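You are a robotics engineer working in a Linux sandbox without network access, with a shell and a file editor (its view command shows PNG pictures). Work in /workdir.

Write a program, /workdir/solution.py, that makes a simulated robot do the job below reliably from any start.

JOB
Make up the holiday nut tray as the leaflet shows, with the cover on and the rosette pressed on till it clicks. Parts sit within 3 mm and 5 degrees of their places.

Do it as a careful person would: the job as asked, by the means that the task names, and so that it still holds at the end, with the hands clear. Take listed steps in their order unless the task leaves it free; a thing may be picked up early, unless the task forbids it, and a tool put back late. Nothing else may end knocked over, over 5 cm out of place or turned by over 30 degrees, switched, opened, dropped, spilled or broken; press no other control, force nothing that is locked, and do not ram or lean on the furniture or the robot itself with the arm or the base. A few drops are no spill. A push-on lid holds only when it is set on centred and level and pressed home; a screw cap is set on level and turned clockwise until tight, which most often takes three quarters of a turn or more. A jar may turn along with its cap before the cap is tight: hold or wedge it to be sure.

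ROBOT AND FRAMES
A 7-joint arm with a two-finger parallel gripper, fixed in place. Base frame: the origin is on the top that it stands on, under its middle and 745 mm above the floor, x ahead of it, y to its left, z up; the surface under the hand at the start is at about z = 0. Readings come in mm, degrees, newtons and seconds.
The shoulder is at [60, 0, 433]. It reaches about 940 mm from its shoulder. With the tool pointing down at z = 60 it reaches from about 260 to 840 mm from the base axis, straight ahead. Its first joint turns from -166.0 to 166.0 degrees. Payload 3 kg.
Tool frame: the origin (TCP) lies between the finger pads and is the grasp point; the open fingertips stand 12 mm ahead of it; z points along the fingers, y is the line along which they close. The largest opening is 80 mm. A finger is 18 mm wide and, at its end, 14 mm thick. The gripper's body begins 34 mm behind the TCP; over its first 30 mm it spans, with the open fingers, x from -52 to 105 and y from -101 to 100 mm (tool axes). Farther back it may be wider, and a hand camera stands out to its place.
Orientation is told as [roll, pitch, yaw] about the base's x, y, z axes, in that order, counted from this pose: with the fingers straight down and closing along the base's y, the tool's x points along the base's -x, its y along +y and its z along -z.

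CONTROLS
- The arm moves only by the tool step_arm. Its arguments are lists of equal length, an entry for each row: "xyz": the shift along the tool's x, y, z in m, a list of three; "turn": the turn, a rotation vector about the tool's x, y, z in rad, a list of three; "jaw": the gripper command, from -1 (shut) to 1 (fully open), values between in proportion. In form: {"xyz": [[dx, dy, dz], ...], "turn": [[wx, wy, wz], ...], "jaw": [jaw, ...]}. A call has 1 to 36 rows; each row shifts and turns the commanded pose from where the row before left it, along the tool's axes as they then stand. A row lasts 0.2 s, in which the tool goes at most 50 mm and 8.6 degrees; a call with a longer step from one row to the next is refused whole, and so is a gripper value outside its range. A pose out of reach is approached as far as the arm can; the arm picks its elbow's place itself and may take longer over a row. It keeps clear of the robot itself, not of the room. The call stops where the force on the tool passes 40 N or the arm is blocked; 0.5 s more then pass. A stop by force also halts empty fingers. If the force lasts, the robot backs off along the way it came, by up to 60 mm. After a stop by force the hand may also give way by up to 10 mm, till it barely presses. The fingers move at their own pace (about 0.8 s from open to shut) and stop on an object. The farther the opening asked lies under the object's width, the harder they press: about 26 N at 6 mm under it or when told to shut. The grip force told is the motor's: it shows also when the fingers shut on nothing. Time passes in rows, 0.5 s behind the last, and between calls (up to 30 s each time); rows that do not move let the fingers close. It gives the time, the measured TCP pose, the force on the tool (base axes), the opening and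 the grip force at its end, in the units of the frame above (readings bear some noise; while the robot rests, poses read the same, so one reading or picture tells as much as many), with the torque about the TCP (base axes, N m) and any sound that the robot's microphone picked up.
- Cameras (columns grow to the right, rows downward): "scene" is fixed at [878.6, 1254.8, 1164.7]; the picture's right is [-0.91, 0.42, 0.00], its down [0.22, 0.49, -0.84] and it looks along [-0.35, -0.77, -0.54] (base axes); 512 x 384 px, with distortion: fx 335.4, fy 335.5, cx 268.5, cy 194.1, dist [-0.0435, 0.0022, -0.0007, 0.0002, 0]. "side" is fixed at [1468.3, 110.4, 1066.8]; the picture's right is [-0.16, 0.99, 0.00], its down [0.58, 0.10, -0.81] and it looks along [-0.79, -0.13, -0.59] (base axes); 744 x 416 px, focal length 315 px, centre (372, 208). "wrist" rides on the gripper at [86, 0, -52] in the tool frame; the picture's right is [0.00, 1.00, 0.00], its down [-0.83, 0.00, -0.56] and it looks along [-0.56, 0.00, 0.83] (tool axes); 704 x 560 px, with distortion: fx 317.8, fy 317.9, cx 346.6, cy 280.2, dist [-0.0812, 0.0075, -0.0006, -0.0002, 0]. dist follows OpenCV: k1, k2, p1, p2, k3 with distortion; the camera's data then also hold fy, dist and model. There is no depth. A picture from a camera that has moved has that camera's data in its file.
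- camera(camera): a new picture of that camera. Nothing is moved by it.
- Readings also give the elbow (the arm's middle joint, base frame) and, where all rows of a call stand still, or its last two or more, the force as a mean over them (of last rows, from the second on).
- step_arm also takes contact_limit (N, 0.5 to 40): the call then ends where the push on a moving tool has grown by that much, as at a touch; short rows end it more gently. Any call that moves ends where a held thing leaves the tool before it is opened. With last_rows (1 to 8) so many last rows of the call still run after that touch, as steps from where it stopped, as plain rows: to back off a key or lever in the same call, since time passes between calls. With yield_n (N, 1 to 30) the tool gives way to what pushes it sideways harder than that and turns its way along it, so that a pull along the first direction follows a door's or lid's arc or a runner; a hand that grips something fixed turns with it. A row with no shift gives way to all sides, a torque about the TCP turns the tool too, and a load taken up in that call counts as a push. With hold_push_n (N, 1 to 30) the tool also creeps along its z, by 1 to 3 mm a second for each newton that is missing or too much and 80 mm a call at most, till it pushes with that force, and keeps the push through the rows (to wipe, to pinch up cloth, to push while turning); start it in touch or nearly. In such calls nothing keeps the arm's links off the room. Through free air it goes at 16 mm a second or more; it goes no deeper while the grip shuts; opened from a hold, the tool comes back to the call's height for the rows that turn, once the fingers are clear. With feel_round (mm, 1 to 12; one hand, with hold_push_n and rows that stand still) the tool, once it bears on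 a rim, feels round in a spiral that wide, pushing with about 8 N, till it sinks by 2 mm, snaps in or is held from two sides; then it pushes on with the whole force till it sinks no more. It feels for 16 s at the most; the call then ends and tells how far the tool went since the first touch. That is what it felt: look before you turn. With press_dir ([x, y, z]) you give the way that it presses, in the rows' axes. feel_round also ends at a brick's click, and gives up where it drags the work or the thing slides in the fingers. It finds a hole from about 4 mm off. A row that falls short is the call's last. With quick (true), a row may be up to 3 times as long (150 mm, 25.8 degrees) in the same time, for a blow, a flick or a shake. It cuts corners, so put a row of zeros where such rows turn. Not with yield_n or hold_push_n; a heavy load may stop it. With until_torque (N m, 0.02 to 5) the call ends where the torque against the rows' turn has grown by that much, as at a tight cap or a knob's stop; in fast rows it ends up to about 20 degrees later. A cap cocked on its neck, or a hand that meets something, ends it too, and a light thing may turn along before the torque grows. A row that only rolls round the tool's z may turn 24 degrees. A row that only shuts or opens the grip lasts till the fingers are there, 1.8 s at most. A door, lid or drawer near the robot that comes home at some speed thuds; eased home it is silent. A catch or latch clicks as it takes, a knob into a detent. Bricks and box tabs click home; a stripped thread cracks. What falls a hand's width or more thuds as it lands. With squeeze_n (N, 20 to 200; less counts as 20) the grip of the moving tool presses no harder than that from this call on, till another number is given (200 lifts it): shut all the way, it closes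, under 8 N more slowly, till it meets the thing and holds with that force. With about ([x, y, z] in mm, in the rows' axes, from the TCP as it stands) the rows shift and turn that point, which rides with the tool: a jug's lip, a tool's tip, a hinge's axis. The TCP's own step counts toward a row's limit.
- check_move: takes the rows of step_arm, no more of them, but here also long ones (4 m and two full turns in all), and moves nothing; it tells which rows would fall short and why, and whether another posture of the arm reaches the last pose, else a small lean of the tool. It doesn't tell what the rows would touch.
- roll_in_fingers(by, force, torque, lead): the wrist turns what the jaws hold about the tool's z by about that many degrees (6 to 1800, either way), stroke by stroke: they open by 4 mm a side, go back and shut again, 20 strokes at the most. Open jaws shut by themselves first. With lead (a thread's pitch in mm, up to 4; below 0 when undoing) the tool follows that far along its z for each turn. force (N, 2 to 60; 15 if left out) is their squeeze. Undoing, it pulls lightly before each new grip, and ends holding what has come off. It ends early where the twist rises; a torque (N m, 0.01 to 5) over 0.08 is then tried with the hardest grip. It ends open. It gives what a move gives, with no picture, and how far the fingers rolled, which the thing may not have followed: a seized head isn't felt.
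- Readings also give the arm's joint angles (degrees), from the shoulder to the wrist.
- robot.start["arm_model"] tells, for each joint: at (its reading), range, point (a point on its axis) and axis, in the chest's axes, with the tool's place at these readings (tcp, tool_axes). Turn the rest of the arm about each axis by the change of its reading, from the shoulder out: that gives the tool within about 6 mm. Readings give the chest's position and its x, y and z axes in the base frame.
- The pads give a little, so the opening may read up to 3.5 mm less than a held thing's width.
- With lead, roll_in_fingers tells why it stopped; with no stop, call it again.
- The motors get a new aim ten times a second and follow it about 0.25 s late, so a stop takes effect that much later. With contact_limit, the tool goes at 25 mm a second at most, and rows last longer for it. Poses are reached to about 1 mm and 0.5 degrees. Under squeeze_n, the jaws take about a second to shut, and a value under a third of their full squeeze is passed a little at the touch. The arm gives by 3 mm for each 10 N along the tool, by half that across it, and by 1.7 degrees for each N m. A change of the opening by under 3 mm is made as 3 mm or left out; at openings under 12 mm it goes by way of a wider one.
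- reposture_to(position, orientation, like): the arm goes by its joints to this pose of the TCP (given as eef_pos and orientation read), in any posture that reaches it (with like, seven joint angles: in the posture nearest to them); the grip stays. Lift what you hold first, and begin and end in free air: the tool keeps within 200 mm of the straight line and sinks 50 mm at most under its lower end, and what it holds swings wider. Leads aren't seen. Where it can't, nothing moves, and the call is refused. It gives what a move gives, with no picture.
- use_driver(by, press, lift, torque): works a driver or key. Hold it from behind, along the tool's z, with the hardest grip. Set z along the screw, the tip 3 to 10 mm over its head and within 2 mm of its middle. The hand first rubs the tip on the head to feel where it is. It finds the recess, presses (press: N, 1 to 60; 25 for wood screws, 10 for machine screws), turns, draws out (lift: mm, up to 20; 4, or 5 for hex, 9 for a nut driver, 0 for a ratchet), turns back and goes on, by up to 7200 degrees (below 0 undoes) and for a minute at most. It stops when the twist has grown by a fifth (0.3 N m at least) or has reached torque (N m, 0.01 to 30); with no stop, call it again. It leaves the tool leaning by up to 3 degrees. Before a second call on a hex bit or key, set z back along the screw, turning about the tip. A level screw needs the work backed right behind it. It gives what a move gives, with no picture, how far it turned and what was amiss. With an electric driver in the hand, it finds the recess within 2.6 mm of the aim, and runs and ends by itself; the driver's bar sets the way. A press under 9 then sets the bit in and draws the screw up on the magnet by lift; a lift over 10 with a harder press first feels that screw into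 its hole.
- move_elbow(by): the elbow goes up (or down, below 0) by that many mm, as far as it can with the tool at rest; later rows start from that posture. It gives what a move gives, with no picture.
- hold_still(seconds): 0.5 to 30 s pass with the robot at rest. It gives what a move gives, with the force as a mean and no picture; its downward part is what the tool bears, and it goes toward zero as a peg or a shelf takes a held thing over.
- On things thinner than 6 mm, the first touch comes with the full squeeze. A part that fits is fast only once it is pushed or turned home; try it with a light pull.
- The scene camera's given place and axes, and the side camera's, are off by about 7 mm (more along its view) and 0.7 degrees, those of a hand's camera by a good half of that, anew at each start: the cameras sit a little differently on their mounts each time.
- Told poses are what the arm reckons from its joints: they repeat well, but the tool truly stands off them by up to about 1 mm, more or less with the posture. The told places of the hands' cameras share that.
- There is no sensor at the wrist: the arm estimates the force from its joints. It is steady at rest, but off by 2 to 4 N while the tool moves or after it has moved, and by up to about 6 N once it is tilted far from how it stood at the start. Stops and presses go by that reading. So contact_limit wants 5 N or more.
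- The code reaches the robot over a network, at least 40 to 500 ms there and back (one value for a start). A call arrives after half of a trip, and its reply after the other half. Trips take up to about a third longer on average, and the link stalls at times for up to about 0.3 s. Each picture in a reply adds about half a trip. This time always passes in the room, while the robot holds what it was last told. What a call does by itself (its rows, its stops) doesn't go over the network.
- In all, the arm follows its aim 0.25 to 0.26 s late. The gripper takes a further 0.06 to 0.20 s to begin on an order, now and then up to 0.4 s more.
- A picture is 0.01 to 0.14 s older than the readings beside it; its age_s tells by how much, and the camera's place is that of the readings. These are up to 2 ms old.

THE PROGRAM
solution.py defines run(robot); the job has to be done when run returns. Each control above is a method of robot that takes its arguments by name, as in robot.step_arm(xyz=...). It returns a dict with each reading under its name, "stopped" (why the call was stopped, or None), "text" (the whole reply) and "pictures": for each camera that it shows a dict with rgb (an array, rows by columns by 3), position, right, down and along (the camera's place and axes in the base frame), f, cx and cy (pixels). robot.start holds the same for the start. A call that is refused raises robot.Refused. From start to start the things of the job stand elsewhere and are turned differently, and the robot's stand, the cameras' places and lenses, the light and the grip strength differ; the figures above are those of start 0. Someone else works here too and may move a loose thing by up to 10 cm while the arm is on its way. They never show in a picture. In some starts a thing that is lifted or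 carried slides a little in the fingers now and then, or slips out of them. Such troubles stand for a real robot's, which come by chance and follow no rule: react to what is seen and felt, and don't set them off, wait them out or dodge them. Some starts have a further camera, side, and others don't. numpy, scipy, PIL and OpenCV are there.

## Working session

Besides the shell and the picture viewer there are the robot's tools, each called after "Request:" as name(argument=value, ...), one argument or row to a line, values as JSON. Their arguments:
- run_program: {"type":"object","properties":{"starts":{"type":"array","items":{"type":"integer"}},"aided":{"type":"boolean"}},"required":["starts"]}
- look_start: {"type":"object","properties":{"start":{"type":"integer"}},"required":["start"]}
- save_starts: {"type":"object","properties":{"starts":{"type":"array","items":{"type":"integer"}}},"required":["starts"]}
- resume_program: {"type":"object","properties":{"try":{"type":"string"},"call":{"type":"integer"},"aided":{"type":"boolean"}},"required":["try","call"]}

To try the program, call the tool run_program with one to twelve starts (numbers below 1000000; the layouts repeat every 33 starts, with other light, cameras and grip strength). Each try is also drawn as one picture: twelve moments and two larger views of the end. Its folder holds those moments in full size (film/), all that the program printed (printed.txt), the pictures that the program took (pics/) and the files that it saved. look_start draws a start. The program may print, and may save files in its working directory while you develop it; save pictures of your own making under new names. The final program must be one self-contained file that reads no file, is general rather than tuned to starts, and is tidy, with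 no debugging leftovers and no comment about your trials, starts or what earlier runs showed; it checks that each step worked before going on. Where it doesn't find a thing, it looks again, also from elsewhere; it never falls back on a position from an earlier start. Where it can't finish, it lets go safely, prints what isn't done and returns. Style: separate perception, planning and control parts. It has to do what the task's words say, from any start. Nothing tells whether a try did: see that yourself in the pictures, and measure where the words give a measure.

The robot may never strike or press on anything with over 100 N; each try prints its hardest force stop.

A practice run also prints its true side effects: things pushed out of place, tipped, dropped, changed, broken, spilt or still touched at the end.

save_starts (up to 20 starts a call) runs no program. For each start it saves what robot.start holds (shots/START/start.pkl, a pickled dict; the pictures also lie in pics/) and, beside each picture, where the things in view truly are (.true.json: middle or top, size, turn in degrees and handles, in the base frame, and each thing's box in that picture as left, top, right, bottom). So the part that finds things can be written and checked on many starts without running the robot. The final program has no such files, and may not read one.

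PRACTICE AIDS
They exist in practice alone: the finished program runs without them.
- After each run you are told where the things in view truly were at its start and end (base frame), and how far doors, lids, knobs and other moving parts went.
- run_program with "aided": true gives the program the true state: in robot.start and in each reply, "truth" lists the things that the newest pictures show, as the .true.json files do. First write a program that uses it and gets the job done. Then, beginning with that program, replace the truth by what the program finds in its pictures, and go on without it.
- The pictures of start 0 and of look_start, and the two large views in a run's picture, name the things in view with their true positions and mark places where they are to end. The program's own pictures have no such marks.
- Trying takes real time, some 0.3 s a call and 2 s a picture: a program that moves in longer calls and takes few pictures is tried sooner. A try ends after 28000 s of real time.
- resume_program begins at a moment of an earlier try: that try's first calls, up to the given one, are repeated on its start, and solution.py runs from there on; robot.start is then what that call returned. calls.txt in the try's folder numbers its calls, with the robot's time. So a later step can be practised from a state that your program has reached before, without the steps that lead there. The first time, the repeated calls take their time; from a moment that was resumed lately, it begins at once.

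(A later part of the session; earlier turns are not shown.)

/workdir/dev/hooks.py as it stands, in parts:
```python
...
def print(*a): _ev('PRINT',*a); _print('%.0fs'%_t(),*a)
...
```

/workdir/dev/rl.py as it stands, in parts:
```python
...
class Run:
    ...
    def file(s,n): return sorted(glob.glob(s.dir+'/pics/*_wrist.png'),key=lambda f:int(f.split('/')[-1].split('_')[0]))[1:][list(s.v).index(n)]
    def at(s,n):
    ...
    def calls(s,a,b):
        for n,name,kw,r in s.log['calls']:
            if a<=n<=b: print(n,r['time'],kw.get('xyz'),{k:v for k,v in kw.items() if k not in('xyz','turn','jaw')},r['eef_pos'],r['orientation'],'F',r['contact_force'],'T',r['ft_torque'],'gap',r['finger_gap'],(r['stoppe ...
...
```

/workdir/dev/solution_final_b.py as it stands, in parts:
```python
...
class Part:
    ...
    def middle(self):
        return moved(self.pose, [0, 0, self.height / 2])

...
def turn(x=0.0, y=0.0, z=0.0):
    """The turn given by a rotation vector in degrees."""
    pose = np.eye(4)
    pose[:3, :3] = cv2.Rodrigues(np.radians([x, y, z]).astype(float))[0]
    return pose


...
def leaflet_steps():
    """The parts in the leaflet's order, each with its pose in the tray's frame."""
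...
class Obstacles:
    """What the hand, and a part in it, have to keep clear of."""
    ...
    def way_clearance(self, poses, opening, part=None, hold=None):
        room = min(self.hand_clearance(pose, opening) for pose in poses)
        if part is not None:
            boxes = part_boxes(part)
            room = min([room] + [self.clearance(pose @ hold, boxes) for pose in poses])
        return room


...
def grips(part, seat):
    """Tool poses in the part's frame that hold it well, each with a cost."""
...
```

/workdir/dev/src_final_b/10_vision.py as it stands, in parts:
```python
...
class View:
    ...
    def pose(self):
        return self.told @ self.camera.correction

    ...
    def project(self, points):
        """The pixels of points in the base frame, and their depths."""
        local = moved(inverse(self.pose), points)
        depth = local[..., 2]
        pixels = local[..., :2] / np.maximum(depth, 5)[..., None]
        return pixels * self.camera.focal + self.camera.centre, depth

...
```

```bash
cd /workdir/dev; python3 - <<'E'
from rl import *
r=Run('042_start215')
r.calls(346,353)
view,sc,eyes=r.at(345)
cup=[p for p in sc.parts if p.variety=='red' and not p.placed][0]
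seat=sc.tray.pose@leaflet_steps()[12].seat
ob=Obstacles(sc,[cup]); grip=grips(cup,None)[0][1]
print([(y,round(ob.way_clearance([seat@turn(z=y)@grip],56),1)) for y in range(0,180,5)])
for n in r.v:
    T=r.v[n]['truth'] or []
    if n>365: print(n,[ (t['name'][:3],t['centre'][:2]) for t in T if ('hazel' in t['name'] and t['centre'][1]<0) or 'marble' in t['name'] or ('pista' in t['name'] and t['centre'][0]<400)],end='|')
ims=[]
for n,p in ((447,(277,36,11)),(450,(277,36,11)),(453,(277,36,11)),(457,(277,36,11)),(494,(471,467,11)),(435,(246,8,14))):
    if n not in r.v: print('no',n); continue
    v,_,_=r.at(n); im=cv2.imread(r.file(n)); u=v.project(np.array([p],float))[0].astype(int) if hasattr(v,'project') else None
    ims.append(cv2.resize(cv2.getRectSubPix(im,(110,110),(float(u[0]),float(u[1]))),(330,330),interpolation=cv2.INTER_CUBIC))
while len(ims)<6: ims.append(ims[0]*0)
cv2.imwrite('/tmp/m.png',np.vstack([np.hstack(ims[:3]),np.hstack(ims[3:])]))
E
cat ../src/10_vision.py
```

```text
347 566.5 4 {} [476.1, 467.1, 70.2] [0.2, 0.1, 119.8] F [-0.9, -1.9, -0.1] T [0.34, -0.28, 0.08] gap 71.9  
348 570.0 15 {'contact_limit': 7} [475.6, 466.8, 35.2] [0.2, 0.1, 119.8] F [-0.3, -1.6, -0.7] T [0.25, -0.06, 0.08] gap 71.9  
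349 571.8 1 {'squeeze_n': 20} [475.6, 466.9, 35.3] [0.2, 0.1, 119.8] F [-0.4, -1.5, -0.5] T [0.24, -0.06, 0.08] gap 44.9  
350 572.8 2 {} [475.6, 467.0, 42.2] [0.2, 0.1, 119.8] F [-0.1, -1.8, -2.2] T [0.16, -0.31, -0.17] gap 44.9  
351 574.8 7 {} [476.2, 467.1, 96.5] [0.2, 0.1, 119.8] F [-1.5, -0.5, -0.3] T [0.14, -0.4, -0.25] gap 44.9  
352 576.4 4 {} [475.6, 467.3, 121.4] [0.2, 0.1, 119.8] F [-0.7, -0.1, -1.4] T [0.11, -0.13, -0.19] gap 44.9  
353 577.3 1 {} [475.7, 467.3, 121.3] [0.2, 0.1, 119.8] F [-0.7, -0.2, -1.5] T [0.12, -0.13, -0.18] gap 44.9  
[(0, np.float64(-6.2)), (5, np.float64(-6.2)), (10, np.float64(-6.3)), (15, np.float64(-6.4)), (20, np.float64(-3.4)), (25, np.float64(-2.8)), (30, np.float64(-1.1)), (35, np.float64(1.7)), (40, np.float64(2.5)), (45, np.float64(2.5)), (50, np.float64(2.5)), (55, np.float64(2.5)), (60, np.float64(2.5)), (65, np.float64(2.1)), (70, np.float64(-0.7)), (75, np.float64(-0.2)), (80, np.float64(-1.9)), (85, np.float64(-1.5)), (90, np.float64(-1.4)), (95, np.float64(-1.7)), (100, np.float64(-1.1)), (105, np.float64(-0.7)), (110, np.float64(0.2)), (115, np.float64(2.3)), (120, np.float64(2.6)), (125, np.float64(2.4)), (130, np.float64(2.4)), (135, np.float64(2.4)), (140, np.float64(2.4)), (145, np.float64(1.7)), (150, np.float64(-0.0)), (155, np.float64(-3.4)), (160, np.float64(-3.0)), (165, np.float64(-5.2)), (170, np.float64(-6.5)), (175, np.float64(-6.6))]
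374 [('mar', [439.0, 51.0]), ('pis', [355.0, 71.0]), ('haz', [427.0, -33.0])]|382 [('mar', [439.0, 51.0]), ('pis', [355.0, 71.0]), ('haz', [428.0, -35.0])]|385 [('mar', [439.0, 51.0]), ('pis', [355.0, 71.0]), ('haz', [428.0, -35.0])]|388 [('mar', [439.0, 51.0]), ('pis', [355.0, 71.0]), ('haz', [428.0, -35.0])]|392 [('mar', [439.0, 51.0]), ('pis', [355.0, 71.0]), ('haz', [428.0, -35.0])]|404 [('mar', [439.0, 51.0]), ('pis', [355.0, 71.0]), ('haz', [429.0, -30.0])]|407 [('mar', [439.0, 51.0]), ('pis', [355.0, 71.0]), ('haz', [429.0, -30.0])]|410 [('mar', [439.0, 51.0]), ('pis', [355.0, 71.0]), ('haz', [429.0, -30.0])]|414 [('mar', [439.0, 51.0]), ('pis', [355.0, 71.0]), ('haz', [429.0, -30.0])]|423 [('mar', [439.0, 51.0]), ('pis', [355.0, 71.0]), ('haz', [429.0, -30.0])]|431 [('mar', [439.0, 51.0]), ('pis', [355.0, 71.0]), ('haz', [429.0, -30.0])]|435 [('mar', [439.0, 51.0]), ('pis', [355.0, 71.0]), ('haz', [429.0, -30.0])]|447 [('mar', [439.0, 51.0]), ('pis', [355.0, 71.0]), ('haz', [429.0, -30.0])]|450 [('mar', [439.0, 51.0]), ('pis', [355.0, 71.0]), ('haz', [429.0, -30.0])]|453 [('mar', [439.0, 51.0]), ('pis', [355.0, 71.0]), ('haz', [429.0, -30.0])]|457 [('mar', [439.0, 51.0]), ('pis', [355.0, 71.0]), ('haz', [429.0, -30.0])]|466 [('mar', [439.0, 51.0]), ('pis', [355.0, 71.0]), ('haz', [429.0, -30.0])]|474 [('mar', [439.0, 51.0]), ('pis', [355.0, 71.0]), ('haz', [429.0, -30.0])]|494 [('mar', [439.0, 51.0]), ('pis', [355.0, 71.0]), ('haz', [429.0, -30.0])]|503 [('mar', [439.0, 51.0]), ('pis', [355.0, 71.0]), ('haz', [429.0, -30.0])]|513 [('mar', [439.0, 51.0]), ('pis', [355.0, 71.0]), ('haz', [429.0, -30.0])]|530 [('mar', [439.0, 51.0]), ('pis', [355.0, 71.0]), ('haz', [429.0, -30.0])]|539 [('mar', [439.0, 51.0]), ('pis', [355.0, 71.0]), ('haz', [429.0, -30.0])]|547 [('mar',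 [439.0, 51.0]), ('pis', [355.0, 71.0]), ('haz', [429.0, -30.0])]|565 [('mar', [439.0, 51.0]), ('pis', [355.0, 71.0]), ('haz', [429.0, -30.0])]|574 [('mar', [439.0, 51.0]), ('pis', [355.0, 71.0]), ('haz', [429.0, -30.0])]|582 [('mar', [439.0, 51.0]), ('pis', [355.0, 71.0]), ('haz', [429.0, -30.0])]|600 [('mar', [439.0, 51.0]), ('pis', [355.0, 71.0]), ('haz', [429.0, -30.0])]|609 [('mar', [439.0, 51.0]), ('pis', [355.0, 71.0]), ('haz', [429.0, -30.0])]|# =============================================================================
# Perception: pictures, colours and fitting a shape's edges to them
# =============================================================================

MARGIN = 48                         # pixels added round a picture when its lens is straightened


def ramp(values, low, high):
    return np.clip((values - low) / (high - low), 0, 1).astype(np.float32)


def told_pose(picture):
    """The camera's pose as the robot reckons it."""
    axes = np.transpose([picture["right"], picture["down"], picture["along"]])
    pose = shift(*picture["position"])
    pose[:3, :3] = Rotation.from_matrix(axes).as_matrix()
    return pose


def colour_cast(rgb):
    """The camera's tint, from the bright and nearly grey pixels of a picture."""
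    pixels = np.log(cv2.resize(rgb, None, fx=0.2, fy=0.2, interpolation=cv2.INTER_AREA) + 6.0)
    pixels = pixels.reshape(-1, 3)
    tint = pixels - pixels[:, [1]]
    usable = (pixels[:, 1] > np.log(70)) & (pixels.max(axis=1) < np.log(245))
    cast = np.array([0.02, 0.0, -0.04])
    for width in (0.14, 0.10, 0.07, 0.05):
        grey = usable & (length(tint - cast) < width)
        if grey.any():
            cast = np.median(tint[grey], axis=0)
    return cast


class Camera:
    """The wrist camera's lens, tint and seat on the hand."""

    def __init__(self, picture, tool):
        self.seat = inverse(tool) @ told_pose(picture)
        self.correction = np.eye(4)             # its true pose in the frame of its told pose
        self.calibrated = False
        self.cast = colour_cast(picture["rgb"])
        height, width = picture["rgb"].shape[:2]
        self.focal = float(picture["f"])
        self.centre = np.array([picture["cx"], picture["cy"]]) + MARGIN
        lens = np.array([[picture["f"], 0, picture["cx"]],
                         [0, picture.get("fy", picture["f"]), picture["cy"]], [0, 0, 1]])
        straight = np.array([[self.focal, 0, self.centre[0]],
                             [0, self.focal, self.centre[1]], [0, 0, 1]])
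        self.size = (width + 2 * MARGIN, height + 2 * MARGIN)
        self.source = cv2.initUndistortRectifyMap(lens, np.array(picture.get("dist", [0.0] * 5)),
                                                  None, straight, self.size, cv2.CV_32FC1)
        x, y = self.source
        self.covered = (x > 1) & (x < width - 2) & (y > 1) & (y < height - 2)

    @property
    def mount(self):
        """Its true pose in the tool frame."""
        return self.seat @ self.correction


class View:
    """One picture of the wrist camera, freed of the lens's distortion."""

    def __init__(self, camera, picture, opening):
        self.camera, self.told, self.opening = camera, told_pose(picture), opening
        self.rgb = cv2.remap(np.ascontiguousarray(picture["rgb"]), *camera.source,
                             cv2.INTER_CUBIC, borderMode=cv2.BORDER_REPLICATE)
        self.smooth = cv2.GaussianBlur(self.rgb.astype(np.float32), (0, 0), 0.7)
        self.colours = {}               # maps that have been made, in bytes to save memory

    @property
    def pose(self):
        return self.told @ self.camera.correction

    @property
    def tool(self):
        return self.told @ inverse(self.camera.seat)

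    def project(self, points):
        """The pixels of points in the base frame, and their depths."""
        local = moved(inverse(self.pose), points)
        depth = local[..., 2]
        pixels = local[..., :2] / np.maximum(depth, 5)[..., None]
        return pixels * self.camera.focal + self.camera.centre, depth

    def paint(self, mask, points, value, grow):
        """Fills the outline of these points, grown by some pixels, in a mask."""
        pixels, depth = self.project(points)
        if np.any(depth > 5):
            hull = cv2.convexHull(np.round(pixels).astype(np.int32))
            cv2.fillConvexPoly(mask, hull, value)
            cv2.polylines(mask, [hull], True, value, 2 * grow + 1)

    def clear(self, covers=BASE_BLOCKS):
        """The pixels that neither the hand nor these sets of points hide."""
        mask = self.camera.covered.astype(np.uint8)
        boxes = hand_boxes(self.opening)[:8]
        for box in boxes:
            self.paint(mask, moved(self.tool, box_corners([box])), 0,
                       3 if self.camera.calibrated else 26)
        for points in covers:
            self.paint(mask, points[self.project(points)[1] > 5], 0, 2)
        return mask

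    def colour(self, name, pixels):
        """How much these pixels look like the named colour, from 0 to 1."""
        if name not in self.colours:
            logs = np.log(self.smooth + 6) - self.camera.cast.astype(np.float32)
            red, green, blue = cv2.split(logs)
            likeness = 255 * COLOURS[name](red - green, blue - green, (red + green + blue) / 3)
            self.colours[name] = likeness if name == "glass" else np.round(likeness).astype(np.uint8)
        return sample(self.colours[name], pixels) / np.float32(255)


def darker(light, size):
    """By how much each pixel is darker than the light surfaces near it."""
    small = cv2.resize(light, None, fx=0.25, fy=0.25, interpolation=cv2.INTER_AREA)
    window = np.ones((size // 4, size // 4), np.uint8)
    small = cv2.blur(cv2.morphologyEx(small, cv2.MORPH_CLOSE, window), window.shape)
    return cv2.resize(small, light.shape[::-1]) - light


# Each takes log(red / green), log(blue / green) and the log of the brightness.
COLOURS = {
    "red": lambda r, b, light: ramp(r - np.abs(b) * np.where(b < 0, 1.1, 0.8), 0.16, 0.48),
    "blue": lambda r, b, light: ramp(b - r, 0.14, 0.42) * ramp(b, 0.06, 0.2) * ramp(r, 0.14, 0.02),
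    "green": lambda r, b, light: ramp(-r, 0.04, 0.24) * ramp(b, 0.1, -0.04) * ramp(b - r, -0.2, 0),
    "purple": lambda r, b, light: ramp(b, 0.1, 0.34) * ramp(r, 0.04, 0.18) * ramp(b - r, -0.25, -0.05),
    "gold": lambda r, b, light: ramp(-b, 0.3, 0.56) * ramp(r + b, 0.0, -0.2),
    "brown": lambda r, b, light: (ramp(r - b, 0.06, 0.26) * ramp(r + 0.8 * b, -0.06, 0.04)
                                  * ramp(r, 0.62, 0.45) * ramp(darker(light, 100), 0.1, 0.45)),
    "white": lambda r, b, light: ramp(darker(light, 120), 0.75, 0.25) * ramp(np.hypot(r, b), 0.24, 0.13),
    "cream": lambda r, b, light: ramp(r - b, 0.015, 0.05) * ramp(r - b, 0.22, 0.14) * ramp(light, 4, 4.4),
    "glass": lambda r, b, light: cv2.GaussianBlur(6 * (b - r), (0, 0), 1.0),
}


def sample(image, pixels):
    pixels = pixels.astype(np.float32)
    return cv2.remap(image, pixels[..., 0], pixels[..., 1], cv2.INTER_LINEAR)


class Edges:
    """Points along a shape's edges. One shows where just one of its two faces is in sight.

    The roughness tells how far the real outline strays from them.
    """

    def __init__(self, groups, roughness=0.0):
        self.roughness = roughness
        self.point, self.along, self.outward, self.face, self.other_face = (
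            np.concatenate(column) for column in zip(*groups))


def edge(start, end, face, other_face, spacing, outward=None):
    count = max(1, round(length(end - start) / spacing))
    points = start + ((np.arange(count) + 0.5) / count)[:, None] * (end - start)
    outward = face + other_face if outward is None else outward
    return (points, *(np.tile(vector, (count, 1))
                      for vector in (unit(end - start), outward, face, other_face)))


def swept(loops, spacing, hollow=False):
    """The edges of a solid given by anticlockwise loops of corners, from its foot up.

    The loops of a hollow solid go on over its top and down its inside.
    """
    loops = np.array(loops, float)
    above, ahead = np.roll(loops, -1, axis=0), np.roll(loops, -1, axis=1)
    faces = unit(np.cross(ahead - loops, above - loops))
    below = np.roll(faces, 1, axis=0)
    if not hollow:
        faces[-1], below[0] = UP, -UP
    groups = []
    for level, corner in np.ndindex(loops.shape[:2]):
        here = level, corner
        groups.append(edge(loops[here], ahead[here], faces[here], below[here], spacing))
        if not hollow and level < len(loops) - 1:
            groups.append(edge(loops[here], above[here], faces[here],
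                               faces[level, corner - 1], spacing))
    return groups


def lathed(profile, spacing, count=40):
    return swept([ring(radius, z, count) for radius, z in profile], spacing)


def mouth(radius, middle, count=40):
    """The edge of a round opening in a top face."""
    loop = ring(radius, 0, count)
    return [edge(loop[i - 1] + middle, loop[i] + middle, UP, 0 * UP, 100, -loop[i]) for i in range(count)]


def line_loop(loop, spacing):
    """A line that shows from all sides."""
    loop = np.array(loop, float)
    groups = []
    for start, end in zip(np.roll(loop, 1, axis=0), loop):
        outward = np.cross(unit(end - start), UP)
        groups.append(edge(start, end, UP, -UP, spacing, outward + UP / 7))
    return groups


class Matches:
    """Where a picture shows the edges of a posed shape, across each edge in pixels."""

    def __init__(self, view, clear, edges, pose, colour, reach):
        sight = moved(inverse(pose), view.pose[:3, 3]) - edges.point
        shows = ((sight * edges.face).sum(axis=1) > 0) != ((sight * edges.other_face).sum(axis=1) > 0)
        points = moved(pose, edges.point[shows])
        pixels, depth = view.project(points)
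        along = view.project(points + edges.along[shows] @ pose[:3, :3].T)[0] - pixels
        outward = view.project(points + unit(edges.outward[shows]) @ pose[:3, :3].T)[0] - pixels
        normal = unit(along[:, ::-1] * [1, -1])
        normal *= np.sign((normal * outward).sum(axis=1))[:, None]
        seen = (depth > 20) & (length(along) * depth > 0.25 * view.camera.focal)
        if seen.any():
            probes = pixels[:, None] + np.array([-3, 3])[:, None] * normal[:, None]
            seen &= sample(clear, probes).min(axis=1) > 0
        self.share = seen.sum() / max(1, shows.sum())
        self.points, self.pixels, self.normal = points[seen], pixels[seen], normal[seen]
        self.offset = self.strength = np.zeros(seen.sum())
        self.gradient = np.zeros((seen.sum(), 3))
        self.blur = 1.0
        if seen.any():
            self.gradient = np.stack([((view.project(self.points + 0.1 * axis)[0] - self.pixels)
                                       * self.normal).sum(axis=1) / 0.1 for axis in np.eye(3)], 1)
            scale = view.camera.focal / depth[seen].mean()
            self.blur += edges.roughness * scale
            self.search(view, clear, colour, max(1.5 + self.blur, reach * scale), scale)

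    def search(self, view, clear, colour, reach, scale):
        """Finds where the colour ends, then the steepest change of the picture next to that.

        With no colour any change counts; "rim" stands for a thin gold line behind glass.
        """
        steps = np.arange(-np.ceil(reach) - 4, np.ceil(reach) + 4.1, 0.5)
        lines = self.pixels[:, None] + steps[:, None] * self.normal[:, None]
        rgb = sample(view.smooth, lines)
        sharp = length(ndimage.gaussian_filter1d(rgb, 1.5, axis=1, order=1))
        if colour is None:
            mark = 18 * sharp / (length(rgb) + 30)
        elif colour == "rim":
            width = max(2.5, 1.8 * scale)
            tint = view.colour("glass", lines)
            sharp = ndimage.gaussian_filter1d(tint, width, axis=1, order=2, truncate=6) * width ** 2
            mark = 2.5 * (sharp - width * np.abs(ndimage.gaussian_filter1d(tint, width, axis=1, order=1)))
        else:
            mark = -7 * ndimage.gaussian_filter1d(view.colour(colour, lines), 2, axis=1, order=1)
        mark[:, :8] = mark[:, -8:] = 0
        mark *= ndimage.minimum_filter1d(sample(clear, lines), 7, axis=1)
        best = (np.tanh(1.5 * mark) * np.exp(-0.5 * (steps / reach) ** 2)).argmax(axis=1)
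        rows = np.arange(len(best))
        self.strength = ramp(mark[rows, best], 0.08, 0.3)
        best = np.clip(best, 4, len(steps) - 5)
        best += sharp[rows[:, None], best[:, None] + np.arange(-3, 4)].argmax(axis=1) - 3
        before, peak, after = (sharp[rows, best + i] for i in (-1, 0, 1))
        bend = np.minimum(before - 2 * peak + after, -1e-6)
        self.offset = steps[best] + 0.5 * np.clip(0.5 * (before - after) / bend, -1, 1)

    def slopes(self, frame):
        """How the edges move in the picture for each mm and degree that they move in a frame."""
        gradient = self.gradient @ frame[:3, :3]
        return np.hstack([gradient, np.radians(np.cross(moved(inverse(frame), self.points), gradient))])

    def hits(self):
        """For each edge point, how clearly the picture has an edge right there."""
        slack = 0.2 + self.blur + 0.35 * length(self.gradient)
        return self.strength * (np.abs(self.offset) < slack)


def motion(step):
    return shift(*step[:3]) @ turn(*step[3:])


def motion_of(pose):
    return np.r_[pose[:3, 3], turn_vector(pose)]


def robust_step(slopes, offsets, strength, prior, spread):
    """The step that explains most of the offsets, and how closely it is known."""
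    step = np.zeros(len(spread))
    scale = max(0.7, np.sqrt(np.average(offsets ** 2, weights=strength + 1e-6)))
    for shrink in (1.5, 1, 0.7, 0.5, 0.35, 0.35):
        misses = (offsets - slopes @ step) / max(0.7, scale * shrink)
        weights = 0.5 * strength / (1 + misses ** 2) ** 2
        normal = slopes.T @ (slopes * weights[:, None]) + np.diag(1 / spread ** 2)
        step = np.linalg.solve(normal, slopes.T @ (weights * offsets) + prior / spread ** 2)
    return step, np.sqrt(np.diag(np.linalg.inv(normal)))


class Fit:
    """A shape's pose fitted to pictures, with how much of it they show and bear out.

    The shape is a list of (edges, colour inside them). The spread tells by how many mm
    and degrees, along and about its own axes, the pose may be off the given one.
    """

    def __init__(self, shape, pose, sights, spread, reaches=(6, 3, 1.5, 0.5), pivot=0.0):
        anchor = pose @ shift(z=pivot)
        self.pose, self.doubt = pose, np.array(spread, float)
        for reach in reaches:
            frame = self.pose @ shift(z=pivot)
            found = self.match(shape, sights, reach)
            if not any(len(m.points) for m in found):
                break
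            step, self.doubt = robust_step(
                np.vstack([m.slopes(frame) / m.blur for m in found]),
                np.concatenate([m.offset / m.blur for m in found]),
                np.concatenate([m.strength for m in found]), motion_of(inverse(frame) @ anchor),
                np.array(spread, float))
            self.pose = frame @ motion(step) @ shift(z=-pivot)
        self.found = self.match(shape, sights, 0.5)
        hits = [np.concatenate([m.hits() for m in self.found[i::len(shape)]] + [[]])
                for i in range(len(shape))]
        self.scores = [h.sum() / (len(h) + 2) for h in hits]
        self.quality = np.mean([score for score, h in zip(self.scores, hits) if len(h) > 3] or 0)
        self.shown = sum(m.share for m in self.found) / len(shape)

    def match(self, shape, sights, reach):
        return [Matches(view, clear, edges, self.pose, colour, reach)
                for view, clear in sights for edges, colour in shape]Traceback (most recent call last):
  File "<stdin>", line 16, in <module>
TypeError: only length-1 arrays can be converted to Python scalars
```

View /tmp/m.png

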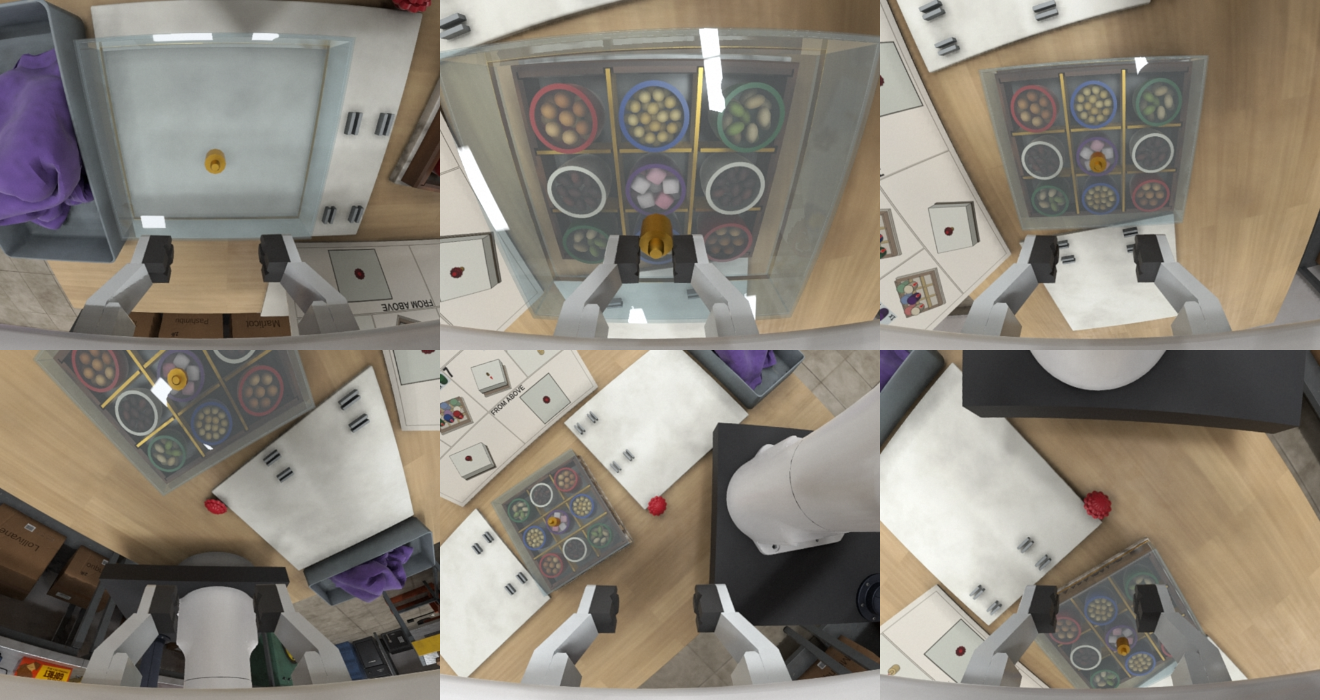

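```bash
cd /workdir/dev; python3 - <<'E'
from rl import *
r=Run('042_start215')
ims=[]
for n,p in ((447,(277,36,11)),(450,(277,36,11)),(453,(277,36,11)),(457,(277,36,11)),(494,(471,467,11)),(435,(246,8,14))):
    v,_,_=r.at(n); u=v.project(np.array([p],float))[0][0]
    ims.append(cv2.resize(cv2.getRectSubPix(v.rgb[...,::-1].copy(),(110,110),(float(u[0]),float(u[1]))),(280,280),interpolation=cv2.INTER_CUBIC))
q=Run('042_start224')
ns=[n for n in q.v if any(p[0]=='rosette' for p in q.v[n]['parts'])]
for n in [n for n in ns if n>415][:3]:
    v,sc,_=q.at(n); ro=[p for p in sc.parts if p.kind=='rosette'][0]; u=v.project(ro.middle[None])[0][0]
    ims.append(cv2.resize(cv2.getRectSubPix(v.rgb[...,::-1].copy(),(110,110),(float(np.clip(u[0],0,790)),float(np.clip(u[1],0,640)))),(280,280),interpolation=cv2.INTER_CUBIC))
while len(ims)<9: ims.append(ims[0]*0)
cv2.imwrite('/tmp/m2.png',np.vstack([np.hstack(ims[i:i+3]) for i in (0,3,6)]))
E
grep -n -i "rosette" ../src/20_detect.py; sed -n '/^def fallen_fits/,/^def loose_div/p' ../src/20_detect.py; sed -n '/^def looks/,/^def /p' ../src/20_detect.py | head -70
```

```text
9:PIVOT = {"tray": 25.0, "divider": 11.0, "cup": 30.0, "cover": 50.0, "rosette": 12.0}
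11:GOOD_FIT = {"tray": 0.55, "divider": 0.5, "cup": 0.55, "cover": 0.55, "rosette": 0.55}
39:    return [(Edges(lathed(ROSETTE_PROFILE, 3, 64), 0.6), "red")]
228:    elif kind == "rosette":
230:        tries = [("", spot) for spot in mosaic.peaks("red", spot_pattern(ROSETTE_RADIUS), 38, [0], 0.25, 5)]
def fallen_fits(part, sights, area, is_free):
    """Fits of a round part that may lie any way up, and on top of others."""
    colour = {"white": "cream", "": "red"}.get(part.variety, part.variety)
    heights = part.height / 2 + np.array([5, 25, 45])
    middles = [spot[:3, 3] + z * UP for z in heights for spot
               in Mosaic(sights, area, z, 3, [colour]).peaks(colour, spot_pattern(22), 39, [0], 0.2, 4)]
    turns = [turn(z=yaw) @ turn(y=lean) for lean, count in ((0, 1), (38, 6), (84, 10), (140, 6), (180, 1))
             for yaw in np.arange(count) * 360 / count]
    fits = []
    for middle in filter(is_free, middles):
        near = sorted(showing(sights, middle), key=lambda sight: length(sight[0].pose[:3, 3] - middle))
        rough = [Fit(looks(part.kind, part.variety), shift(*middle) @ lie @ shift(z=-part.height / 2),
                     near[:3], [9, 9, 9, 14, 14, 0.01], (10, 6, 3.5), part.height / 2) for lie in turns]
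        rough.sort(key=lambda fit: -fit.quality)
        fits += [fit_part(part, fit.pose, near[:4], 4) for fit in rough[:3]]
    return fits


def find_tray(sights, area):
    """The tray's pose, or None. Each picture is fitted alone: the camera's seat may be off."""
    tray, best, best_support = Part("tray", "", np.eye(4)), None, 0.45
    mosaic = Mosaic(sights, area, 26, 4, ["brown"])
    for spot in mosaic.peaks("brown", frame_pattern, 180, range(0, 180, 4), 0.15, 3):
        for pose in (spot, spot @ turn(z=90)):
            fits = [fit_part(tray, pose, [sight], 14, sink=0.3 if sight[0].camera.calibrated else 8)
                    for sight in showing(sights, pose[:3, 3], 80)]
            supports = [fit.shown * fit.quality ** 2 for fit in fits]
            if sum(supports) > best_support:
                best, best_support = fits[np.argmax(supports)].pose, sum(supports)
    return None if best is None else levelled(best)


def facing_leaflet(pose, leaflet):
    """The tray's pose or its half turn, so that its far row is the one toward the leaflet."""
    away = pose[:3, 3] - SHOULDER if leaflet is None else leaflet[0][:3, 1]
    return pose if pose[:2, 1] @ away[:2] > 0 else pose @ turn(z=180)


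def calibrate(camera, close, wide, tray):
    """Finds the camera's true seat from pictures of the tray taken from several sides.

    Fails, and changes nothing, where the close pictures do not agree on the tray's place.
    """
    views, before = close + wide, camera.correction
    masks = [view.clear() for view in views]
    spread = np.r_[[6] * 3, [0.8] * 3, 20, 20, 0.01, 0.01, 0.01, 5,
                   np.tile([0.4, 0.4, 0.4, 0.06, 0.06, 0.06], len(views))]
    for reach in (12, 8, 5, 3, 2, 1, 0.5):
        found = [Matches(view, mask, FRAME, tray.pose, "brown", reach)
                 for view, mask in zip(views, masks)]
        rows = []
        for i, (view, matches) in enumerate(zip(views, found)):
            row = np.zeros((len(matches.points), len(spread)))
            row[:, :6] = row[:, 12 + 6 * i:18 + 6 * i] = -matches.slopes(view.pose)
            row[:, 6:12] = matches.slopes(tray.pose)
            rows.append(row)
        prior = np.zeros(len(spread))
        prior[:6] = motion_of(inverse(camera.correction))
        step, _ = robust_step(np.vstack(rows), np.concatenate([m.offset for m in found]),
                              np.concatenate([m.strength for m in found]), prior, spread)
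        camera.correction = camera.correction @ motion(step[:6])
        tray.pose = tray.pose @ motion(step[6:12])
    camera.calibrated = sum(m.hits().sum() > 0.5 * max(50, len(m.points)) for m in found[:len(close)]) >= 3
    if not camera.calibrated:
        camera.correction = before
    return camera.calibrated


def balance_white(camera, views, tray):
    """Takes the camera's tint from the empty tray's marble."""
    marble = moved(tray.pose, np.vstack([rectangle((x, x), TRAY_FLOOR, 4) for x in (20, 35, 50)]))
    samples = []
    for view in views:
        pixels = view.project(marble[None])[0]
        rgb = sample(view.smooth, pixels)[sample(view.clear(), pixels) > 0]
        samples.append(rgb[rgb.max(axis=1) < 245])
    logs = np.log(np.vstack(samples) + 6)
    if len(logs) > 100:
        camera.cast = np.median(logs - logs[:, [1]], axis=0) - MARBLE_TINT


def raised_points(sights):
    """Points well above the table that two pictures agree on."""
    sift, marks, points = cv2.SIFT_create(1500), [], [np.zeros((0, 3))]
    for view, clear in sights:
        keys, codes = sift.detectAndCompute(cv2.cvtColor(view.rgb, cv2.COLOR_RGB2GRAY), clear)
        if len(keys) > 10:
            slopes = (np.array([key.pt for key in keys]) - view.camera.centre) / view.camera.focal
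            rays = unit(np.c_[slopes, np.ones(len(keys))]) @ view.pose[:3, :3].T
            marks.append((view.pose[:3, 3], rays, codes))
    for (eye, rays, codes), (other_eye, other_rays, other_codes) in itertools.combinations(marks, 2):
        pairs = [(best.queryIdx, best.trainIdx) for best, second
                 in cv2.BFMatcher().knnMatch(codes, other_codes, 2) if best.distance < 0.8 * second.distance]
        if pairs:
            a, b = rays[np.array(pairs)[:, 0]], other_rays[np.array(pairs)[:, 1]]
            cross, base = np.cross(a, b), other_eye - eye
            square = (cross ** 2).sum(axis=1) + 1e-9
            reach = (np.cross(base, b) * cross).sum(axis=1) / square
            good = (np.abs(unit(cross) @ base) < 3) & (square > 0.01) & between(reach, 80, 1000)
            points.append((eye + reach[:, None] * a)[good])
    points = np.vstack(points)
    return points[between(points[:, 2], 45, 300)]


def find_leaflet(sights):
    """The leaning sheet's pose (x along its foot, y up its face) and width, or None."""
    points = raised_points(sights)
    if len(points) < 12:
        return None
    best, pose = np.zeros((0, 3)), None
    for yaw in np.arange(0, 360, 0.5):
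        lean = turn(z=yaw) @ turn(x=90 - LEAFLET_LEAN)
        local = moved(inverse(lean), points)
        level = local[(np.abs(local[:, 2] - local[:, [2]]) < 4).sum(axis=1).argmax(), 2]
        on_sheet = local[np.abs(local[:, 2] - level) < 4]
        if len(on_sheet) > len(best):
            best, pose = on_sheet, lean
    if len(best) < 12:
        return None
    low, high = np.sort(best[:, 0])[[1, -2]]
    level = np.median(best[:, 2])
    foot = -level * np.tan(np.radians(LEAFLET_LEAN))
    width = max(LEAFLET_SIZE[0], 2 * LEAFLET_SIZE[0] - (high - low))
    return pose @ shift((low + high) / 2, foot, level), width
def looks(kind, variety, seated=False):
    """A part's edges, each set with the colour that lies inside it.

    Down on the tray the foot of a part is hidden or lost in shadow, and is left out.
    """
    if kind == "tray":
        return [(FRAME, "brown")]
    if kind == "divider":
        half = (DIVIDER_LENGTH[variety] / 2, DIVIDER_THICKNESS / 2)
        box = [corners(half, 0), corners(half, DIVIDER_HEIGHT)]
        lengthwise = [e for e in swept(box, 3) if abs(e[1][0, 0]) > 0.5]
        if seated:
            return [(Edges(e for e in lengthwise if e[0][0, 2] > 1), "gold")]
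        return [(Edges(lengthwise), "gold"),
                *((Edges(e for e in swept(box, 0.8) if side * e[0][:, 0].mean() > 1), "gold")
                  for side in (1, -1))]
    if kind == "cup":
        wall = [e for e in lathed(CUP_PROFILE, 4) if not seated or e[0][:, 2].min() > 22.5]
        return [(Edges(wall), None if variety == "white" else variety),
                (Edges(mouth(CUP_MOUTH, CUP_HEIGHT * UP)), variety)]
    if kind == "cover":
        box = Edges(swept([corners(COVER_HALF, 0), corners(COVER_HALF, COVER_HEIGHT)], 3))
        rim = Edges(line_loop(corners(COVER_HALF, 2.6), 3))
        return [(KNOB, "gold"), (box, "glass")] + ([] if seated else [(rim, "rim")])
    return [(Edges(lathed(ROSETTE_PROFILE, 3, 64), 0.6), "red")]


def glancing_looks(variety):
```

View /tmp/m2.png

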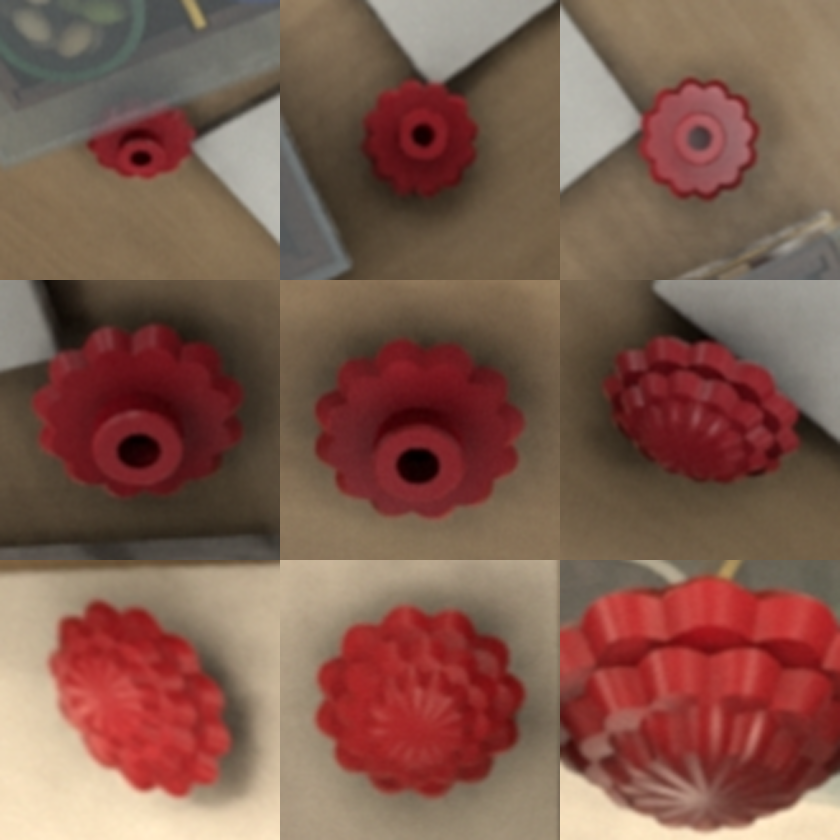

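```bash
cd /workdir; ls dev | tr '\n' ' '; grep -l RESUME dev/* 2>/dev/null; cat dev/resume.py 2>/dev/null || cat dev/mkres* 2>/dev/null; echo; cat dev/stress.txt | head -40; sed -n '/^def candidates/,/^def loose_div/p' src/20_detect.py | sed -n 1,48p; sed -n '/^def fit_part/,/^class /p' src/20_detect.py
```

```text
a.py ba.py build.py cal.pkl cam.py cams0.pkl col.pkl collect.py colstat.py data.py dims.py drop.txt e.py e1.py ed.py env.py hooks.py jplot.py judge.py lib0.py mont.py orth.py resume.py rl.py solution_final_a.py solution_final_b.py solution_run024.py solution_run030.py solution_run033.py src_before_fallen src_final_a src_final_b stress.txt t_b.py t_c1.py t_c2.py t_cal.py t_cov.py t_det.py t_div.py t_h.py t_h2.py t_hand.py t_l1.py t_lean.py t_loose.py t_maps.py t_mem.py t_p2.py t_pinch.py t_place.py t_plan.py t_plan2.py t_r1.py t_r2.py t_r3.py t_r4.py t_r5.py t_r6.py t_ros.py t_ros2.py t_shapes.py t_shapes2.py t_traydims.py t_weight.py t_x.py t_y.py top.py x1.py x_reach.py dev/hooks.py
dev/solution_run024.py
dev/solution_run030.py
dev/solution_run033.py
"""python3 dev/resume.py RUN N [dropped]: dev solution that goes on from picture #N of that run"""
import sys,pickle,base64,glob,os
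d=sorted(glob.glob(f'/workdir/runs/*{sys.argv[1]}'))[-1]; n=int(sys.argv[2]); L=pickle.load(open(d+'/log.pkl','rb'))
v=[v for v in L['views'] if v['n']==n][0]; first=[w for w in L['views'] if len(w['parts'])>10][0]
S=dict(v={k:v.get(k) for k in('parts','leaflet','spots','hold','came_by','fitted','opening','gap','pose')},cam=[L[k] for k in('seat','cast','correction')],first=first['parts'],n=n,extra=' '.join(sys.argv[3:]))
code='''
import base64 as _b64
_RS=_pk.loads(_b64.b64decode(%r))
def _resume(s):
    v=_RS['v']; _S['n']=_RS['n']; s.camera.seat,s.camera.cast,s.camera.correction=_RS['cam']; s.camera.calibrated=True; sc=s.scene; sc.leaflet=v['leaflet']
    s.arm.opening=v['opening'] if v['opening'] is not None else v['gap']
    for k,va,pose,placed,held in v['parts']:
        p=Part(k,va,pose); p.placed=placed; sc.parts.append(p)
        if k=='tray': sc.tray=p
        if held: s.held=s.taken=p; s.hold=inverse(v['pose'])@pose; s.arm.opening=0; s.came_by=v['came_by'] or [pose]
    sc.free_spots=v['spots'] if v['spots'] is not None else [f[2][:3,3] for f,p in zip(_RS['first'],sc.parts) if p.kind=='cup' and length(f[2][:3,3]-p.pose[:3,3])>50]
    for i,st in enumerate(s.steps):
        for p in sc.all(st.kind,st.variety):
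            if length(p.pose[:3,3]-s.seat(st)[:3,3])<4: p.placed=True; s.fitted[i]=p
    todo=[i for i in range(15) if i not in s.fitted]; env=dict(globals(),s=s,sc=sc,todo=todo); exec(_RS['extra'],env)
    for i in env['todo']:
        if s.steps[i].kind=='cover' and s.held is None: [s.carry_out(k,s.fitted.pop(k)) for k in s.shifted_cups()]
        s.carry_out(i)
Job.do_all=_resume
'''%base64.b64encode(pickle.dumps(S))
os.system('/workdir/mk'); open('/workdir/solution.py','a').write(code); print(os.path.basename(d),n)

_hv=Job.hover; _seen=set()
def _hover(s,step):
    t=_hv(s,step)
    if id(s.held) not in _seen:
        _seen.add(id(s.held)); k=len(_seen)
        d=[shift(3.2,0,0),shift(2.5,0,0)@turn(z=1),shift(-4.5,0,0),shift(0,3.5,0)][(k+int(s.scene.tray.pose[0,3]))%4]
        t=t@d; _ev('INJECT',_r(motion_of(d)))
    return t
Job.hover=_hover
def _all(s):
    s.persist(s.get_bearings); s.persist(s.make_room,40)
    for i in range(4): s.carry_out(i)
Job.do_all=_all
def candidates(kind, varieties, sights, area, floor=BOARD_TOP):
    """Fits of parts of this kind that stand on a floor of about this height, the surest first."""
    if kind == "divider":
        mosaic = Mosaic(sights, area, floor + 12, 3, ["gold"])
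        tries = [("", spot) for spot in mosaic.peaks("gold", strip_pattern, 96, range(0, 180, 3), 0.2, 8)]
    elif kind == "cup":
        mosaic, floor = Mosaic(sights, area, floor + 33, 2, varieties), floor - 3
        tries = [(variety, spot) for variety in varieties
                 for spot in mosaic.peaks(variety, cup_pattern, 26, [0], 0.2, 12)]
    elif kind == "rosette":
        mosaic, floor = Mosaic(sights, area, floor + 9, 2, ["red"]), floor - 3
        tries = [("", spot) for spot in mosaic.peaks("red", spot_pattern(ROSETTE_RADIUS), 38, [0], 0.25, 5)]
    else:
        mosaic = Mosaic(sights, area, floor + 54, 2, ["gold"])
        tries = [("", spot) for spot in mosaic.peaks("gold", spot_pattern(KNOB_RADIUS), 26, [0], 0.3, 4)]
    found = []
    for variety, spot in tries:
        pose = spot @ shift(z=floor)
        part = Part(kind, variety, pose)
        near = showing(sights, part.middle, 60 if kind == "divider" else 0)
        if kind == "cover":
            found += [("", fit) for fit in cover_fits(part, pose, near)]
        elif kind == "divider":
            found.append(divider_fit(pose, near))
        else:
            found.append((variety, fit_part(part, pose, near, 7)))
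    return sorted((pair for pair in found if pair[0] in varieties), key=lambda pair: -pair[1].quality)


def fallen_fits(part, sights, area, is_free):
    """Fits of a round part that may lie any way up, and on top of others."""
    colour = {"white": "cream", "": "red"}.get(part.variety, part.variety)
    heights = part.height / 2 + np.array([5, 25, 45])
    middles = [spot[:3, 3] + z * UP for z in heights for spot
               in Mosaic(sights, area, z, 3, [colour]).peaks(colour, spot_pattern(22), 39, [0], 0.2, 4)]
    turns = [turn(z=yaw) @ turn(y=lean) for lean, count in ((0, 1), (38, 6), (84, 10), (140, 6), (180, 1))
             for yaw in np.arange(count) * 360 / count]
    fits = []
    for middle in filter(is_free, middles):
        near = sorted(showing(sights, middle), key=lambda sight: length(sight[0].pose[:3, 3] - middle))
        rough = [Fit(looks(part.kind, part.variety), shift(*middle) @ lie @ shift(z=-part.height / 2),
                     near[:3], [9, 9, 9, 14, 14, 0.01], (10, 6, 3.5), part.height / 2) for lie in turns]
        rough.sort(key=lambda fit: -fit.quality)
        fits += [fit_part(part, fit.pose, near[:4], 4) for fit in rough[:3]]
    return fits


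def find_tray(sights, area):
def fit_part(part, pose, sights, slack, lean=None, sink=None, shape=None):
    """Fits a part that may be off this pose by slack (mm), lean (degrees) and sink (mm)."""
    lean = {"tray": 0.05, "divider": 3, "cover": 1}.get(part.kind, 12) if lean is None else lean
    sink = (0.7 if part.kind == "tray" else 6) if sink is None else sink
    spread = [slack, slack, sink, lean, lean, 0.01 if part.is_round else slack / 1.5]
    reaches = [reach for reach in (14, 10, 7, 5, 3.5) if reach <= slack] + [2.5, 1.5, 0.5]
    return Fit(shape or looks(part.kind, part.variety), pose, sights, spread, reaches, PIVOT[part.kind])


def showing(sights, point, border=0):
    """Those of the sights that have this point in their picture."""
    chosen = []
    for view, clear in sights:
        pixel, depth = view.project(point)
        if depth > 20 and np.all((pixel > -border) & (pixel < np.add(view.camera.size, border))):
            chosen.append((view, clear))
    return chosen


class Mosaic:
```

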